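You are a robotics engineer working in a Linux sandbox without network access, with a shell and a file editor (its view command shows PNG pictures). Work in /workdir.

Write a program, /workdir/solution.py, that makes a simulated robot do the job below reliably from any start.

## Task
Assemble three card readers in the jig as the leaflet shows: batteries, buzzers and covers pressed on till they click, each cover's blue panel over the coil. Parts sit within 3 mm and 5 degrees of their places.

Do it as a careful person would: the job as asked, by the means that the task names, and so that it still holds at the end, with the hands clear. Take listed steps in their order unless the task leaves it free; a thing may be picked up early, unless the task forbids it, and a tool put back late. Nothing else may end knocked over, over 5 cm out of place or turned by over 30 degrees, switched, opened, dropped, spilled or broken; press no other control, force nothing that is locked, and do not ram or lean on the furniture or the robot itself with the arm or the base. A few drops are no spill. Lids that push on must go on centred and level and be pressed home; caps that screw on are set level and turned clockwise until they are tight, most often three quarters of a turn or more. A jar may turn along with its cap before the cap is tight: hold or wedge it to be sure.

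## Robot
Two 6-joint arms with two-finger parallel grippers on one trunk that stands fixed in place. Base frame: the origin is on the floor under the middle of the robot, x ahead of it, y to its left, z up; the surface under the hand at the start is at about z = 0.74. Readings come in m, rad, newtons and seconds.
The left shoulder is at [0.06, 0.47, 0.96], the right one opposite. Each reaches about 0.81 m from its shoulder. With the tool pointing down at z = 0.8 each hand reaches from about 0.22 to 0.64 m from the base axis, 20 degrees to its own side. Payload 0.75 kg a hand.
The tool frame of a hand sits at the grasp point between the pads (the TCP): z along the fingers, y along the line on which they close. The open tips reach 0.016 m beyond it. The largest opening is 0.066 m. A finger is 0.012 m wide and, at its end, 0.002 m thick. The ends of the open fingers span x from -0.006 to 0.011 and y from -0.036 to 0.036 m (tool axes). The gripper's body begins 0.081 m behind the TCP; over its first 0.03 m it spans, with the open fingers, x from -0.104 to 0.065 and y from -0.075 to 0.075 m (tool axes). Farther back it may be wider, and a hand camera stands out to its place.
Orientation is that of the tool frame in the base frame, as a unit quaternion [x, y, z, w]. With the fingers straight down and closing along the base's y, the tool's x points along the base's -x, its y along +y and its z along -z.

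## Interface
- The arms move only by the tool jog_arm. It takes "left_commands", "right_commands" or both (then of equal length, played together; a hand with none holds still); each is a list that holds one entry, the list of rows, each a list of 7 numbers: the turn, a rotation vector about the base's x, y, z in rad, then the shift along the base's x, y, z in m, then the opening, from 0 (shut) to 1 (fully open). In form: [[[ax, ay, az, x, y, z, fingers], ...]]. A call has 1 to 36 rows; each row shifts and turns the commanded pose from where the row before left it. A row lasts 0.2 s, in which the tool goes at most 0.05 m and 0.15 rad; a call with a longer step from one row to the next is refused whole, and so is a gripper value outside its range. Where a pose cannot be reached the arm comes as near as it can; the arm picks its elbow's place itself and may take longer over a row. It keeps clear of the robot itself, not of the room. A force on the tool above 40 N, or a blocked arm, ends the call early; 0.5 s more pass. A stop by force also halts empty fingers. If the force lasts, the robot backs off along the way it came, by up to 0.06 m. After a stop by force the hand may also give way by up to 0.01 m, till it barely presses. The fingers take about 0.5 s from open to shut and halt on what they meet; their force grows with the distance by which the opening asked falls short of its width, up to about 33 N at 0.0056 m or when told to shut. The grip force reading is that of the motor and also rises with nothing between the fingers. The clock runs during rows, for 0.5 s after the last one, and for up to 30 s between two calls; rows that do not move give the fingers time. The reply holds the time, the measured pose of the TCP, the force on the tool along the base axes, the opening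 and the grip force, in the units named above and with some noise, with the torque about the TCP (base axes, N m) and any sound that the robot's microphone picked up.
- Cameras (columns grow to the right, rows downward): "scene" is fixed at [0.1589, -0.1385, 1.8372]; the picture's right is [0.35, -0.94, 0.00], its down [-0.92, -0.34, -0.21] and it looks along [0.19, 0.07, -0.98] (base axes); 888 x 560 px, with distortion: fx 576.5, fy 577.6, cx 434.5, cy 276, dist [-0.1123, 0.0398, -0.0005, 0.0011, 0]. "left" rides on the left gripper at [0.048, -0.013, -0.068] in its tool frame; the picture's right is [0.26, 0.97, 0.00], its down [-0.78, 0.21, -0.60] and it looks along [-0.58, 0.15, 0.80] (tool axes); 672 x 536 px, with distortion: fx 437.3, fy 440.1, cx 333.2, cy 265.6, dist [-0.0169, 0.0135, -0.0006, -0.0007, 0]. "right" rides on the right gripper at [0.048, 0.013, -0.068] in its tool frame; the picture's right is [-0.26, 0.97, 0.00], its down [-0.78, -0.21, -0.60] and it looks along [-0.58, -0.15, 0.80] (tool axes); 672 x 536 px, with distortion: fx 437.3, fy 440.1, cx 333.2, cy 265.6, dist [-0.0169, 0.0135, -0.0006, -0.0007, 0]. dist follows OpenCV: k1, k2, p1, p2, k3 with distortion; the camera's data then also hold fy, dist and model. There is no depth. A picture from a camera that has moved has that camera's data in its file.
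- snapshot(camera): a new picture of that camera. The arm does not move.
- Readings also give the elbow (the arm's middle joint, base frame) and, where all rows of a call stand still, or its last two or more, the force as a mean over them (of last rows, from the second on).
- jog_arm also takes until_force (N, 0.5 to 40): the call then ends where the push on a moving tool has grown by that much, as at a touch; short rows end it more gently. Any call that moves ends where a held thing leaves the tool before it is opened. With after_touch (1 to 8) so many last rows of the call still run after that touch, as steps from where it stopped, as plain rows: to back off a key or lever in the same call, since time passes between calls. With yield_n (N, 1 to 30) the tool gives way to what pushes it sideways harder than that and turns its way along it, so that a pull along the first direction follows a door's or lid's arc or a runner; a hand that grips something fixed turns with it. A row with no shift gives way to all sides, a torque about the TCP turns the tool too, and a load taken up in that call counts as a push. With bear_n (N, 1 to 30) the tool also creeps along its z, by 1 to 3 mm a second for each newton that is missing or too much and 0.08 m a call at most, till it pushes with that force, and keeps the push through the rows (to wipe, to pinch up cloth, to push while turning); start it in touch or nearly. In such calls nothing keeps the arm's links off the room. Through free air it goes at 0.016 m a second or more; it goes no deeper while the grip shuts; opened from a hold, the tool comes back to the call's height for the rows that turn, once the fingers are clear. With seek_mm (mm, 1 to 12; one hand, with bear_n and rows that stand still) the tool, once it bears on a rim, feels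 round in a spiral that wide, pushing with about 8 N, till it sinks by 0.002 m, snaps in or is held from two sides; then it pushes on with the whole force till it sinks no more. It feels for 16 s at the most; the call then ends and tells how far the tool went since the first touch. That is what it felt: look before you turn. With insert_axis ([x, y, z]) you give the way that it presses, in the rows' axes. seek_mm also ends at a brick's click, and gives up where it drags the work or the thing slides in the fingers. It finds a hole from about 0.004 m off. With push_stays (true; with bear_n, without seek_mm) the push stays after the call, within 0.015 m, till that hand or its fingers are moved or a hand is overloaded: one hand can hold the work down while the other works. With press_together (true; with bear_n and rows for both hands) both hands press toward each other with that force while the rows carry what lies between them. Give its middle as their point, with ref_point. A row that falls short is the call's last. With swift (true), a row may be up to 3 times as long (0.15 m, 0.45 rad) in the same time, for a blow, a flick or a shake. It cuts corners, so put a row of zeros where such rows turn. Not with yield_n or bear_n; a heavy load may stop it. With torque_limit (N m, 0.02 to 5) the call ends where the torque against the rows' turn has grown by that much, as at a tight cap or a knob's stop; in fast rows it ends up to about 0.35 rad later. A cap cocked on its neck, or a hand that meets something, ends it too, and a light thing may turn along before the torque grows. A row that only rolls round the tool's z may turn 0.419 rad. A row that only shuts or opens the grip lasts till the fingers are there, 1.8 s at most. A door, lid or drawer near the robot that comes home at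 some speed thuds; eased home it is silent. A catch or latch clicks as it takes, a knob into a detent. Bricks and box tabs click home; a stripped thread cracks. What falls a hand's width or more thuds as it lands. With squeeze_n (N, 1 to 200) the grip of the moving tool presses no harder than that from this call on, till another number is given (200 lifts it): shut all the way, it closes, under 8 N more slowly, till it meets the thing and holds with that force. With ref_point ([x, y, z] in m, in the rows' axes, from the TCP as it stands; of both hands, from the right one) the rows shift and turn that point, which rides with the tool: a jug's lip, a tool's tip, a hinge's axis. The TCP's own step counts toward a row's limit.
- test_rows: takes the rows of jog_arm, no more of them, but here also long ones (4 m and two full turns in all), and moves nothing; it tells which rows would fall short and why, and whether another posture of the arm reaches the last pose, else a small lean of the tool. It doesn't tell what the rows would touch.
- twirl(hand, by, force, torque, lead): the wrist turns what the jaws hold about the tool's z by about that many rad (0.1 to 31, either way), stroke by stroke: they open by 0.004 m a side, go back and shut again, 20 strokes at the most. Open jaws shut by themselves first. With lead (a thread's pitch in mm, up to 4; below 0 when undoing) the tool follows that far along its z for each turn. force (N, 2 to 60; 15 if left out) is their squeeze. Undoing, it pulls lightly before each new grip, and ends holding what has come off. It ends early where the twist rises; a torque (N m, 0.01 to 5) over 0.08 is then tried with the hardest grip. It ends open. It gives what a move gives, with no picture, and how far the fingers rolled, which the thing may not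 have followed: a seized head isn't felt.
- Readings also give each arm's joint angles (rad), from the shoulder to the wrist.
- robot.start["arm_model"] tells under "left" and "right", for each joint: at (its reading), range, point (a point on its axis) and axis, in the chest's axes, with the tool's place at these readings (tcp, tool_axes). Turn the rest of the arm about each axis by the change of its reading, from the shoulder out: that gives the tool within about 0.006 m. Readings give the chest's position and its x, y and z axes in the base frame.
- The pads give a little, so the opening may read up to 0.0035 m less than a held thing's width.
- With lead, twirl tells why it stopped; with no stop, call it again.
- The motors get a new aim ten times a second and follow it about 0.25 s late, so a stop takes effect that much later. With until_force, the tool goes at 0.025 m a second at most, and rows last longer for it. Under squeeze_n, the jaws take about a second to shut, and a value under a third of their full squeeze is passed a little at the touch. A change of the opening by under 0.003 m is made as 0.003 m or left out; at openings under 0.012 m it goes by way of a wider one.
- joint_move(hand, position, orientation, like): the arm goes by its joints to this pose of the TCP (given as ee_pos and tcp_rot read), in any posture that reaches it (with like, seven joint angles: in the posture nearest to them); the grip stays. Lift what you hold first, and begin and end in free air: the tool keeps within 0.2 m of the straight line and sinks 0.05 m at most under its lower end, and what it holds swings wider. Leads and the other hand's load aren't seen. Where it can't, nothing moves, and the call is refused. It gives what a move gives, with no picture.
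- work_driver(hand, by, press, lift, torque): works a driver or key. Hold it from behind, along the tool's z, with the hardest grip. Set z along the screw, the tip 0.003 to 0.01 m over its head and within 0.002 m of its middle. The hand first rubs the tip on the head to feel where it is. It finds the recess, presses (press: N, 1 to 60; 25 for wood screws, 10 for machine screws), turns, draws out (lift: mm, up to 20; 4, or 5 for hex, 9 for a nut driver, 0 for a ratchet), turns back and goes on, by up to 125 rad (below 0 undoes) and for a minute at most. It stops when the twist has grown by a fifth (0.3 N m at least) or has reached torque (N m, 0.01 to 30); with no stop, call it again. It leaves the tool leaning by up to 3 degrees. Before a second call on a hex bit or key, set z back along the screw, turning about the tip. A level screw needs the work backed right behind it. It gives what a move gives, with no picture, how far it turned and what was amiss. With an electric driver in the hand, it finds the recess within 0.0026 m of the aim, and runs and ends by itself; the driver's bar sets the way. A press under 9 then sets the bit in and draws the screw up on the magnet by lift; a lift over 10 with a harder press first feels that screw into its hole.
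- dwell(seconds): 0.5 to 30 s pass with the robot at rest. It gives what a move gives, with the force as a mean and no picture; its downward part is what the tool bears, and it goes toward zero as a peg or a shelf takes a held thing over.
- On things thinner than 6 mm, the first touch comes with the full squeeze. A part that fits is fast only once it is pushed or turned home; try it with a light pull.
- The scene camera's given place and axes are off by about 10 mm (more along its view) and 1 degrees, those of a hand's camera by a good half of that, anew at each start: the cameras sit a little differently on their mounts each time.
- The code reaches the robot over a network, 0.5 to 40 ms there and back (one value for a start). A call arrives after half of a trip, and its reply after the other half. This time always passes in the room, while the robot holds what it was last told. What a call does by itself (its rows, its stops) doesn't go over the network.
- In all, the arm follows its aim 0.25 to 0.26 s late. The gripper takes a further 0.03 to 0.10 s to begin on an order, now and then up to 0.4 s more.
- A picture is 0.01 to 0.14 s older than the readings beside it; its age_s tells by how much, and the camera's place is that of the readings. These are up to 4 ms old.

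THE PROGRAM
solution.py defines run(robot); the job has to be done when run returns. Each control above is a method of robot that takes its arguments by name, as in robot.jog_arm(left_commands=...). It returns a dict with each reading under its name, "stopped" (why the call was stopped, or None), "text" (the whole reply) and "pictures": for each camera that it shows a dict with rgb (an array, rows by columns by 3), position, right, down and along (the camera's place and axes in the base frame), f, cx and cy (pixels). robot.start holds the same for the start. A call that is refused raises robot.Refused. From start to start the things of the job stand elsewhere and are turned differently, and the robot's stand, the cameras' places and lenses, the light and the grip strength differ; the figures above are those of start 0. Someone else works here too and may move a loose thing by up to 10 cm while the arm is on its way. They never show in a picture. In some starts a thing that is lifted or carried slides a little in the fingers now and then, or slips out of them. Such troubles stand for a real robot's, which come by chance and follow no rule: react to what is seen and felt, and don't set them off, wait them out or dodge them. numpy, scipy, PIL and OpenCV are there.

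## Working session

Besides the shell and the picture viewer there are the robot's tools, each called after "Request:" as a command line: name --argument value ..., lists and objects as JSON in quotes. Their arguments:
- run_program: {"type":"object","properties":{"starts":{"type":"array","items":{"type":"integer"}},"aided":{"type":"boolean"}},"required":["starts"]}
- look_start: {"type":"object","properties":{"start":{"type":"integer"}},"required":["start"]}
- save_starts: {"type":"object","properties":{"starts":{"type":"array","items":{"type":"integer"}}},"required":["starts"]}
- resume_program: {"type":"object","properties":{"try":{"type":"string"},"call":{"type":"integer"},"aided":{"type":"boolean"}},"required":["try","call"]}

Start 0 reads:
t: 0.0
left_ee_pos: [0.3215, 0.1462, 1.06]
left_tcp_rot: [0.002, 1.0, 0.006, -0.005]
left_force: [-0.4, 0.0, -0.7]
left_torque: [-0.01, 0.05, -0.01]
left_gripper_width: 0.066
left_grip_force: 0.1
left_joint angles: [0.892, 0.206, 0.0, 1.304, 0.0, 1.648, 0.888]
left_elbow: [0.1349, 0.3768, 1.241]
right_ee_pos: [0.3122, -0.1652, 1.0406]
right_tcp_rot: [-0.002, 1.0, -0.005, -0.004]
right_force: [-0.4, -0.3, -0.3]
right_torque: [-0.03, -0.01, 0.01]
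right_gripper_width: 0.066
right_grip_force: 0.0
right_joint angles: [0.88, 0.133, 0.0, 1.47, 0.002, 1.553, 0.874]
right_elbow: [0.1229, -0.3942, 1.2498]
chest position: [-0.0, 0.0001, 0.9601]
chest axes: [[1.0, 0.0, 0.0], [0.0, 1.0, 0.0], [0.0, 0.0, 1.0]]
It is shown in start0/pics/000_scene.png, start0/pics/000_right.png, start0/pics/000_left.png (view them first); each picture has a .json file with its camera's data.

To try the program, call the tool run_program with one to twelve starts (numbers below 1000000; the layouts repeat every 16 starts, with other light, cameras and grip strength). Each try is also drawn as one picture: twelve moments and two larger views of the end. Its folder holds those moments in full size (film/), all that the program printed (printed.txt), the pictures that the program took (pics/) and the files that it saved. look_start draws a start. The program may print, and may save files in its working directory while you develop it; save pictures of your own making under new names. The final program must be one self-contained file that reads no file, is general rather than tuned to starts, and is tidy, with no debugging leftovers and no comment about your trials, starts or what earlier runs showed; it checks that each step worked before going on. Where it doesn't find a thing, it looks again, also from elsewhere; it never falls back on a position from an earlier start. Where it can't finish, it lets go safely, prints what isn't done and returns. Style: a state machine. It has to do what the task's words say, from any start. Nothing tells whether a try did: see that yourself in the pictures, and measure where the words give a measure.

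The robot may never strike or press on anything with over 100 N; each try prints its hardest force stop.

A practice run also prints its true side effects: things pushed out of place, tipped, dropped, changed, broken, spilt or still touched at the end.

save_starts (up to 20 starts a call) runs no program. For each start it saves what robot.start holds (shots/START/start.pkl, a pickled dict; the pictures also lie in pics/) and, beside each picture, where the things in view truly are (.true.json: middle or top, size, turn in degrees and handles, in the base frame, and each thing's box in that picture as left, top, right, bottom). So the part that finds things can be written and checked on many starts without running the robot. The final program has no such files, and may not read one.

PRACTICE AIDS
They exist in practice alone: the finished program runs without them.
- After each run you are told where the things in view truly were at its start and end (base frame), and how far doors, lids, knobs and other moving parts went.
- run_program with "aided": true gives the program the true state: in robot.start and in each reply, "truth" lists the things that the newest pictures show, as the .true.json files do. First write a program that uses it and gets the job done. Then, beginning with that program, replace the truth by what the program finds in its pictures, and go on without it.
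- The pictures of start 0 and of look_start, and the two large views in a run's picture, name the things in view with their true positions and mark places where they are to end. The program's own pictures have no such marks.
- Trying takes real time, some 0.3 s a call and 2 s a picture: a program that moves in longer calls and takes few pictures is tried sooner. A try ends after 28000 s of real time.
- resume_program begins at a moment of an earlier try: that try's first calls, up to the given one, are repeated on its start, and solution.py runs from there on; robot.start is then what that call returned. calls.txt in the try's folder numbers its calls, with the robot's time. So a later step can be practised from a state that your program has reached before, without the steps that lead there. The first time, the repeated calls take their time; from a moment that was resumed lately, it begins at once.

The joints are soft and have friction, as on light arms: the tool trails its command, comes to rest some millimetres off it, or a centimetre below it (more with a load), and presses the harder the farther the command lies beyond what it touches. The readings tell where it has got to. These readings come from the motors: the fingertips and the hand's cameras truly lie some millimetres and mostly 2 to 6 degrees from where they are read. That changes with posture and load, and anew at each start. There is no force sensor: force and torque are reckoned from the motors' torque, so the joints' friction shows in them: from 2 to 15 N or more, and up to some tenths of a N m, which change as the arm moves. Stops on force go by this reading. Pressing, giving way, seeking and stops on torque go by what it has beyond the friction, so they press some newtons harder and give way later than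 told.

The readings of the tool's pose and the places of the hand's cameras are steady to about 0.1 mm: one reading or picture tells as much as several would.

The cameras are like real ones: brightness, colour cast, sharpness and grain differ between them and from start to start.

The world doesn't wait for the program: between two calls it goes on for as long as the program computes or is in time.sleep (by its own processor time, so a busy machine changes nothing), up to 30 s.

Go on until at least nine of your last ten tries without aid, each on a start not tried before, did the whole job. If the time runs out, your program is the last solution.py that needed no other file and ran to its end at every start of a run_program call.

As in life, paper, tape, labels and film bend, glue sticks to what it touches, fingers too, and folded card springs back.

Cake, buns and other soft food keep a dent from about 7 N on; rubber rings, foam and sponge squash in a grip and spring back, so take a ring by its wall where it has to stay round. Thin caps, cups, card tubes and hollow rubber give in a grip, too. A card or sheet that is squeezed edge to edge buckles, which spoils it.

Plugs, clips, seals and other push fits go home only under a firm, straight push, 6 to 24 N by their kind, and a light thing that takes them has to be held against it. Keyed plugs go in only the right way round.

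```bash
cd /workdir; ls -laR . | head -50; for f in start0/pics/*.json; do echo $f; cat $f; echo; done; nproc; free -g; python3 -V; pip list 2>/dev/null
```

```text
.:
total 16
drwxr-xr-x  4 agent agent 4096 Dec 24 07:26 .
drwxr-xr-x 22 root  root  4096 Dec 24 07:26 ..
drwxr-xr-x  2 agent agent 4096 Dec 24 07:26 pics
drwxr-xr-x  3 agent agent 4096 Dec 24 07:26 start0

./pics:
total 8
drwxr-xr-x 2 agent agent 4096 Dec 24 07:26 .
drwxr-xr-x 4 agent agent 4096 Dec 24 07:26 ..

./start0:
total 12
drwxr-xr-x 3 agent agent 4096 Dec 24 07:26 .
drwxr-xr-x 4 agent agent 4096 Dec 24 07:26 ..
drwxr-xr-x 2 agent agent 4096 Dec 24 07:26 pics

./start0/pics:
total 1756
drwxr-xr-x 2 agent agent   4096 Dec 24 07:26 .
drwxr-xr-x 3 agent agent   4096 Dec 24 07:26 ..
-rw-r--r-- 1 agent agent    278 Jan  1  1970 000_left.json
-rw-r--r-- 1 agent agent 574405 Jan  1  1970 000_left.png
-rw-r--r-- 1 agent agent    280 Jan  1  1970 000_right.json
-rw-r--r-- 1 agent agent 448316 Jan  1  1970 000_right.png
-rw-r--r-- 1 agent agent    276 Jan  1  1970 000_scene.json
-rw-r--r-- 1 agent agent 748501 Jan  1  1970 000_scene.png
start0/pics/000_left.json
{"position": [0.2747, 0.1327, 1.1277], "right": [-0.2531, 0.9673, 0.0138], "down": [0.7826, 0.1963, 0.5908], "along": [0.5688, 0.1603, -0.8067], "f": 437.3, "cx": 333.2, "cy": 265.6, "fy": 440.1, "dist": [-0.0169, 0.0135, -0.0006, -0.0007, 0], "model": "radial", "age_s": 0.033}
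start0/pics/000_right.json
{"position": [0.2657, -0.152, 1.1095], "right": [0.2526, 0.9675, -0.0132], "down": [0.7821, -0.1961, 0.5914], "along": [0.5695, -0.1598, -0.8063], "f": 437.3, "cx": 333.2, "cy": 265.6, "fy": 440.1, "dist": [-0.0169, 0.0135, -0.0006, -0.0007, 0], "model": "radial", "age_s": 0.045}
start0/pics/000_scene.json
{"position": [0.1589, -0.1385, 1.8372], "right": [0.3517, -0.9361, 0.0], "down": [-0.9158, -0.344, -0.2072], "along": [0.194, 0.0729, -0.9783], "f": 576.5, "cx": 434.5, "cy": 276.0, "fy": 577.6, "dist": [-0.1123, 0.0398, -0.0005, 0.0011, 0], "model": "radial", "age_s": 0.031}
2
               total        used        free      shared  buff/cache   available
Mem:               3           0           3           0           0           3
Swap:              0           0           0
Python 3.13.15
```

View /workdir/start0/pics/000_scene.png

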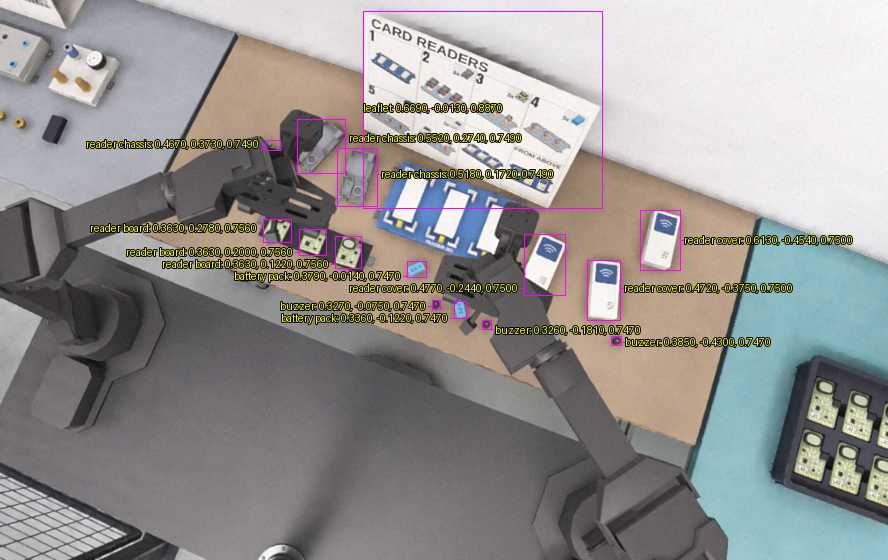

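View /workdir/start0/pics/000_right.png

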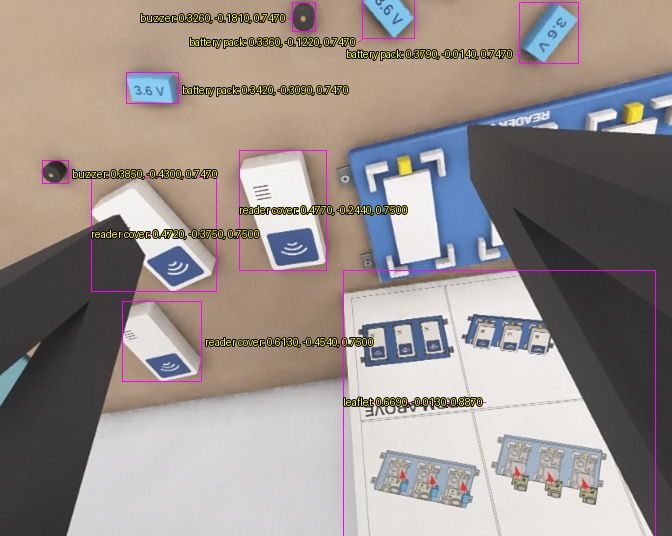

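View /workdir/start0/pics/000_left.png

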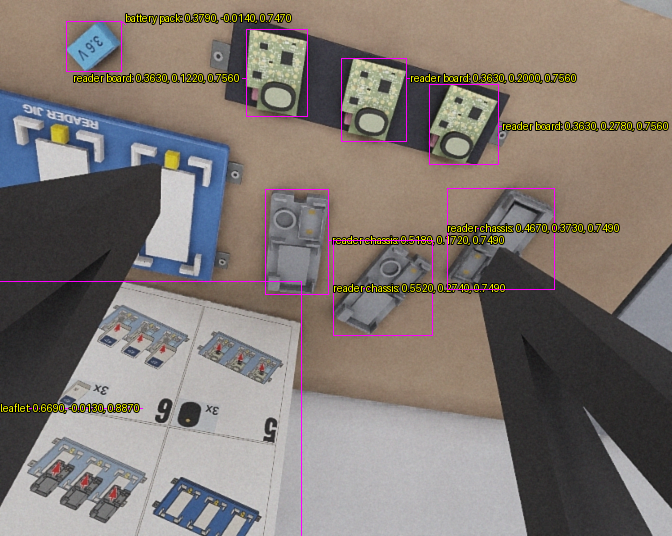

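Request:
save_starts --starts '[0,1,2,3,4,5,6,7,8,9,10,11,12,13,14,15]'

```text
shots/0: start.pkl, pics/000_scene.true.json, pics/000_right.true.json, pics/000_left.true.json
shots/1: start.pkl, pics/000_scene.true.json, pics/000_right.true.json, pics/000_left.true.json
shots/2: start.pkl, pics/000_scene.true.json, pics/000_right.true.json, pics/000_left.true.json
shots/3: start.pkl, pics/000_scene.true.json, pics/000_right.true.json, pics/000_left.true.json
shots/4: start.pkl, pics/000_scene.true.json, pics/000_right.true.json, pics/000_left.true.json
shots/5: start.pkl, pics/000_scene.true.json, pics/000_right.true.json, pics/000_left.true.json
shots/6: start.pkl, pics/000_scene.true.json, pics/000_right.true.json, pics/000_left.true.json
shots/7: start.pkl, pics/000_scene.true.json, pics/000_right.true.json, pics/000_left.true.json
shots/8: start.pkl, pics/000_scene.true.json, pics/000_right.true.json, pics/000_left.true.json
shots/9: start.pkl, pics/000_scene.true.json, pics/000_right.true.json, pics/000_left.true.json
shots/10: start.pkl, pics/000_scene.true.json, pics/000_right.true.json, pics/000_left.true.json
shots/11: start.pkl, pics/000_scene.true.json, pics/000_right.true.json, pics/000_left.true.json
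shots/12: start.pkl, pics/000_scene.true.json, pics/000_right.true.json, pics/000_left.true.json
shots/13: start.pkl, pics/000_scene.true.json, pics/000_right.true.json, pics/000_left.true.json
shots/14: start.pkl, pics/000_scene.true.json, pics/000_right.true.json, pics/000_left.true.json
shots/15: start.pkl, pics/000_scene.true.json, pics/000_right.true.json, pics/000_left.true.json
```

```bash
cd /workdir; python3 -c "
import numpy, scipy, cv2, PIL; print(numpy.__version__, scipy.__version__, cv2.__version__, PIL.__version__)"; python3 -c "import matplotlib" ; python3 -c "import torch"; python3 -c "import sklearn"; python3 -c "import numba"; which gcc g++ cc; ls -R shots | head -30
```

```text
2.3.5 1.16.1 4.12.0 12.3.0
shots:
0
1
10
11
12
13
14
15
2
3
4
5
6
7
8
9

shots/0:
pics
start.pkl

shots/0/pics:
000_left.json
000_left.png
000_left.true.json
000_right.json
000_right.png
000_right.true.json
000_scene.jsonTraceback (most recent call last):
  File "<string>", line 1, in <module>
    import matplotlib
ModuleNotFoundError: No module named 'matplotlib'
Traceback (most recent call last):
  File "<string>", line 1, in <module>
    import torch
ModuleNotFoundError: No module named 'torch'
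Traceback (most recent call last):
  File "<string>", line 1, in <module>
    import sklearn
ModuleNotFoundError: No module named 'sklearn'
Traceback (most recent call last):
  File "<string>", line 1, in <module>
    import numba
ModuleNotFoundError: No module named 'numba'
which: no gcc in (/usr/local/sbin:/usr/local/bin:/usr/sbin:/usr/bin:/sbin:/bin)
which: no g++ in (/usr/local/sbin:/usr/local/bin:/usr/sbin:/usr/bin:/sbin:/bin)
which: no cc in (/usr/local/sbin:/usr/local/bin:/usr/sbin:/usr/bin:/sbin:/bin)
```

```bash
cd /workdir; cat shots/0/pics/000_scene.true.json; echo; cat shots/0/pics/000_left.true.json | head -c 1500; python3 -c "
import pickle
s=pickle.load(open('shots/0/start.pkl','rb'))
for k,v in s.items():
    if k=='pictures':
        for c,p in v.items(): print(c,{a:(b if a!='rgb' else b.shape) for a,b in p.items()})
    else: print(k,repr(v))
"
```

```text
{"time_s": 0.0, "things": [{"name": "reader chassis", "centre": [0.518, 0.172, 0.749], "size": [0.054, 0.112, 0.018], "yaw": -83.0, "tilt": 0, "foot_top_z": [0.74, 0.758], "box": [337, 148, 377, 206]}, {"name": "reader board", "centre": [0.363, 0.278, 0.756], "size": [0.042, 0.056, 0.01], "yaw": -93.0, "tilt": 0, "foot_top_z": [0.751, 0.761], "box": [263, 219, 291, 242]}, {"name": "reader chassis", "centre": [0.552, 0.274, 0.749], "size": [0.054, 0.112, 0.018], "yaw": -108.0, "tilt": 0, "foot_top_z": [0.74, 0.758], "box": [297, 119, 345, 173]}, {"name": "reader board", "centre": [0.363, 0.2, 0.756], "size": [0.042, 0.056, 0.01], "yaw": -88.0, "tilt": 0, "foot_top_z": [0.751, 0.761], "box": [299, 229, 326, 255]}, {"name": "reader chassis", "centre": [0.467, 0.373, 0.749], "size": [0.054, 0.112, 0.018], "yaw": 82.0, "tilt": 0, "foot_top_z": [0.74, 0.758], "box": [265, 140, 280, 150]}, {"name": "reader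 board", "centre": [0.363, 0.122, 0.756], "size": [0.042, 0.056, 0.01], "yaw": -86.0, "tilt": 0, "foot_top_z": [0.751, 0.761], "box": [335, 236, 361, 268]}, {"name": "battery pack", "centre": [0.336, -0.122, 0.747], "size": [0.018, 0.032, 0.015], "yaw": -59.0, "tilt": 0, "foot_top_z": [0.74, 0.755], "box": [454, 301, 466, 318]}, {"name": "buzzer", "centre": [0.326, -0.181, 0.747], "size": [0.016, 0.016, 0.014], "yaw": 144.0, "tilt": 0, "foot_top_z": [0.74, 0.754], "box": [482, 320, 491, 329]}, {"name": "reader cover", "centre": [0.477, -0.244, 0.75], "size": [0.054, 0.112, 0.021], "yaw": -94.0, "tilt": 0, "foot_top_z": [0.74, 0.761], "box": [524, 234, 565, 295]}, {"name": "battery pack", "centre": [0.342, -0.309, 0.747], "size": [0.018, 0.032, 0.015], "yaw": -17.0, "tilt": 0, "foot_top_z": [0.74, 0.755]}, {"name": "buzzer", "centre": [0.327, -0.075, 0.747], "size": [0.016, 0.016, 0.014], "yaw": -95.0, "tilt": 0, "foot_top_z": [0.74, 0.754], "box": [432, 300, 440, 309]}, {"name": "reader cover", "centre": [0.472, -0.375, 0.75], "size": [0.054, 0.112, 0.021], "yaw": -76.0, "tilt": 0, "foot_top_z": [0.74, 0.761], "box": [587, 260, 620, 320]}, {"name": "battery pack", "centre": [0.379, -0.014, 0.747], "size": [0.018, 0.032, 0.015], "yaw": -133.0, "tilt": 0, "foot_top_z": [0.74, 0.755], "box": [407, 261, 426, 277]}, {"name": "buzzer", "centre": [0.385, -0.43, 0.747], "size": [0.016, 0.016, 0.014], "yaw": -81.0, "tilt": 0, "foot_top_z": [0.74, 0.754], "box": [611, 336, 621, 345]}, {"name": "reader cover", "centre": [0.613, -0.454, 0.75], "size": [0.054, 0.112, 0.021], "yaw": -86.0, "tilt": 0, "foot_top_z": [0.74, 0.761], "box": [640, 210, 680, 270]}, {"name": "leaflet", "centre": [0.669, -0.013, 0.887], "size": [0.42, 0.121, 0.295], "yaw": -94.0, "tilt": 0, "foot_top_z": [0.74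, 1.035], "box": [363, 11, 602, 208]}]}
{"time_s": 0.0, "things": [{"name": "reader chassis", "centre": [0.518, 0.172, 0.749], "size": [0.054, 0.112, 0.018], "yaw": -83.0, "tilt": 0, "foot_top_z": [0.74, 0.758], "box": [265, 189, 328, 294]}, {"name": "reader board", "centre": [0.363, 0.278, 0.756], "size": [0.042, 0.056, 0.01], "yaw": -93.0, "tilt": 0, "foot_top_z": [0.751, 0.761], "box": [429, 84, 498, 164]}, {"name": "reader chassis", "centre": [0.552, 0.274, 0.749], "size": [0.054, 0.112, 0.018], "yaw": -108.0, "tilt": 0, "foot_top_z": [0.74, 0.758], "box": [333, 240, 432, 335]}, {"name": "reader board", "centre": [0.363, 0.2, 0.756], "size": [0.042, 0.056, 0.01], "yaw": -88.0, "tilt": 0, "foot_top_z": [0.751, 0.761], "box": [341, 58, 406, 141]}, {"name": "reader chassis", "centre": [0.467, 0.373, 0.749], "size": [0.054, 0.112, 0.018], "yaw": 82.0, "tilt": 0, "foot_top_z": [0.74, 0.758], "box": [447, 188, 554, 289]}, {"name": "reader board", "centre": [0.363, 0.122, 0.756], "size": [0.042, 0.056, 0.01], "yaw": -86.0, "tilt": 0, "foot_top_z": [0.751, 0.761], "box": [246, 29, 307, 116]}, {"name": "battery pack", "centre": [0.336, -0.122, 0.747], "size": [0.018, 0.032, 0.015], "yaw": -59.0, "tilt": 0, "foot_top_z": [0.74, 0.755]}, {"name": "buzzer", "centre": [0.326, -0.181, 0.747], "size": [0.016, 0.016, 0.014], "yaw": 144.0, "tilt": 0, "foot_top_z": [0.74, 0.754]}, {"name": "reader cover", "centre": [0.477, -0.244, 0.75], "size": [0.054, 0.112, 0.021], "yaw": -94.0, "tilt": 0, "foot_top_z": [0.74, 0.761]}, {"namestopped None
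text 't: 0.0\nleft_ee_pos: [0.3215, 0.1462, 1.06]\nleft_tcp_rot: [0.002, 1.0, 0.006, -0.005]\nleft_force: [-0.4, 0.0, -0.7]\nleft_torque: [-0.01, 0.05, -0.01]\nleft_gripper_width: 0.066\nleft_grip_force: 0.1\nleft_joint angles: [0.892, 0.206, 0.0, 1.304, 0.0, 1.648, 0.888]\nleft_elbow: [0.1349, 0.3768, 1.241]\nright_ee_pos: [0.3122, -0.1652, 1.0406]\nright_tcp_rot: [-0.002, 1.0, -0.005, -0.004]\nright_force: [-0.4, -0.3, -0.3]\nright_torque: [-0.03, -0.01, 0.01]\nright_gripper_width: 0.066\nright_grip_force: 0.0\nright_joint angles: [0.88, 0.133, 0.0, 1.47, 0.002, 1.553, 0.874]\nright_elbow: [0.1229, -0.3942, 1.2498]\nchest position: [-0.0, 0.0001, 0.9601]\nchest axes: [[1.0, 0.0, 0.0], [0.0, 1.0, 0.0], [0.0, 0.0, 1.0]]'
t 0.0
left_ee_pos [0.3215, 0.1462, 1.06]
left_tcp_rot [0.002, 1.0, 0.006, -0.005]
left_force [-0.4, 0.0, -0.7]
left_torque [-0.01, 0.05, -0.01]
left_gripper_width 0.066
left_grip_force 0.1
left_joint angles [0.892, 0.206, 0.0, 1.304, 0.0, 1.648, 0.888]
left_elbow [0.1349, 0.3768, 1.241]
right_ee_pos [0.3122, -0.1652, 1.0406]
right_tcp_rot [-0.002, 1.0, -0.005, -0.004]
right_force [-0.4, -0.3, -0.3]
right_torque [-0.03, -0.01, 0.01]
right_gripper_width 0.066
right_grip_force 0.0
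right_joint angles [0.88, 0.133, 0.0, 1.47, 0.002, 1.553, 0.874]
right_elbow [0.1229, -0.3942, 1.2498]
chest position [-0.0, 0.0001, 0.9601]
chest axes [[1.0, 0.0, 0.0], [0.0, 1.0, 0.0], [0.0, 0.0, 1.0]]
scene {'position': array([ 0.1589, -0.1385,  1.8372]), 'right': array([ 0.3517, -0.9361,  0.    ]), 'down': array([-0.9158, -0.344 , -0.2072]), 'along': array([ 0.194 ,  0.0729, -0.9783]), 'f': 576.5, 'cx': 434.5, 'cy': 276.0, 'fy': 577.6, 'dist': array([-0.1123,  0.0398, -0.0005,  0.0011,  0.    ]), 'model': 'radial', 'age_s': 0.031, 'rgb': (560, 888, 3)}
right {'position': array([ 0.2657, -0.152 ,  1.1095]), 'right': array([ 0.2526,  0.9675, -0.0132]), 'down': array([ 0.7821, -0.1961,  0.5914]), 'along': array([ 0.5695, -0.1598, -0.8063]), 'f': 437.3, 'cx': 333.2, 'cy': 265.6, 'fy': 440.1, 'dist': array([-0.0169,  0.0135, -0.0006, -0.0007,  0.    ]), 'model': 'radial', 'age_s': 0.045, 'rgb': (536, 672, 3)}
left {'position': array([0.2747, 0.1327, 1.1277]), 'right': array([-0.2531,  0.9673,  0.0138]), 'down': array([0.7826, 0.1963, 0.5908]), 'along': array([ 0.5688,  0.1603, -0.8067]), 'f': 437.3, 'cx': 333.2, 'cy': 265.6, 'fy': 440.1, 'dist': array([-0.0169,  0.0135, -0.0006, -0.0007,  0.    ]), 'model': 'radial', 'age_s': 0.033, 'rgb': (536, 672, 3)}
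arm_model {'left': {'at': [0.89151, 0.20682, 0.0, 1.30324, 0.0, 1.64829, 0.88785], 'range': [[-3.05433, 3.05433], [-1.81514, 1.22173], [0.0, 0.0], [0.03491, 3.10669], [-3.05433, 3.05433], [-1.8326, 2.19911], [-3.05433, 3.05433]], 'point': [[0.06, 0.47, -0.048], [0.06, 0.47, 0.0], [0.06, 0.47, 0.0], [0.1353, 0.3767, 0.2814], [0.2607, 0.2214, 0.2935], [0.3234, 0.1438, 0.2996], [0.3223, 0.1451, 0.1949]], 'axis': [[0.0, 0.0, -1.0], [0.778, 0.6282, 0.0], [0.0, 0.0, 0.0], [0.778, 0.6282, 0.0], [-0.6271, 0.7766, -0.0608], [0.778, 0.6282, 0.0001], [0.0104, -0.013, 0.9999]], 'slides': [False, False, False, False, False, False, False], 'tcp': [0.3214, 0.1463, 0.0999], 'tool_axes': [[-1.0, 0.0028, 0.0096], [0.0029, 0.9999, 0.0129], [-0.0096, 0.013, -0.9999]]}, 'right': {'at': [0.87912, 0.1323, 0.0, 1.46939, 0.00122, 1.55352, 0.87493], 'range': [[-3.05433, 3.05433], [-1.81514, 1.22173], [0.0, 0.0], [0.03491, 3.10669], [-3.05433, 3.05433], [-1.8326, 2.19911], [-3.05433, 3.05433]], 'point': [[0.06, -0.47, -0.0481], [0.06, -0.47, 0.0], [0.06, -0.47, 0.0], [0.1229, -0.394, 0.2895], [0.2504, -0.2401, 0.2833], [0.3142, -0.1631, 0.2802], [0.3132, -0.1641, 0.1755]], 'axis': [[0.0, 0.0, 1.0], [-0.7701, 0.6379, 0.0], [0.0, 0.0, 0.0], [-0.7701, 0.6379, 0.0], [0.6376, 0.7698, -0.031], [-0.7701, 0.6379, 0.0013], [-0.0098, -0.0098, -0.9999]], 'slides': [False, False, False, False, False, False, False], 'tcp': [0.3123, -0.1651, 0.0805], 'tool_axes': [[-1.0, -0.0033, 0.009], [-0.0034, 0.9999, -0.0097], [-0.009, -0.0098, -0.9999]]}}
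```

```bash
cd /workdir; mkdir -p v; python3 -c "
import cv2,numpy as np
for g in range(4):
    ims=[cv2.imread(f'shots/{i}/pics/000_scene.png') for i in range(4*g,4*g+4)]
    print([i.shape for i in ims])
    cv2.imwrite(f'v/sc{g}.png',np.vstack([np.hstack(ims[:2]),np.hstack(ims[2:])]))
"
```

```text
[(560, 888, 3), (560, 888, 3), (560, 888, 3), (560, 888, 3)]
[(560, 888, 3), (560, 888, 3), (560, 888, 3), (560, 888, 3)]
[(560, 888, 3), (560, 888, 3), (560, 888, 3), (560, 888, 3)]
[(560, 888, 3), (560, 888, 3), (560, 888, 3), (560, 888, 3)]
```

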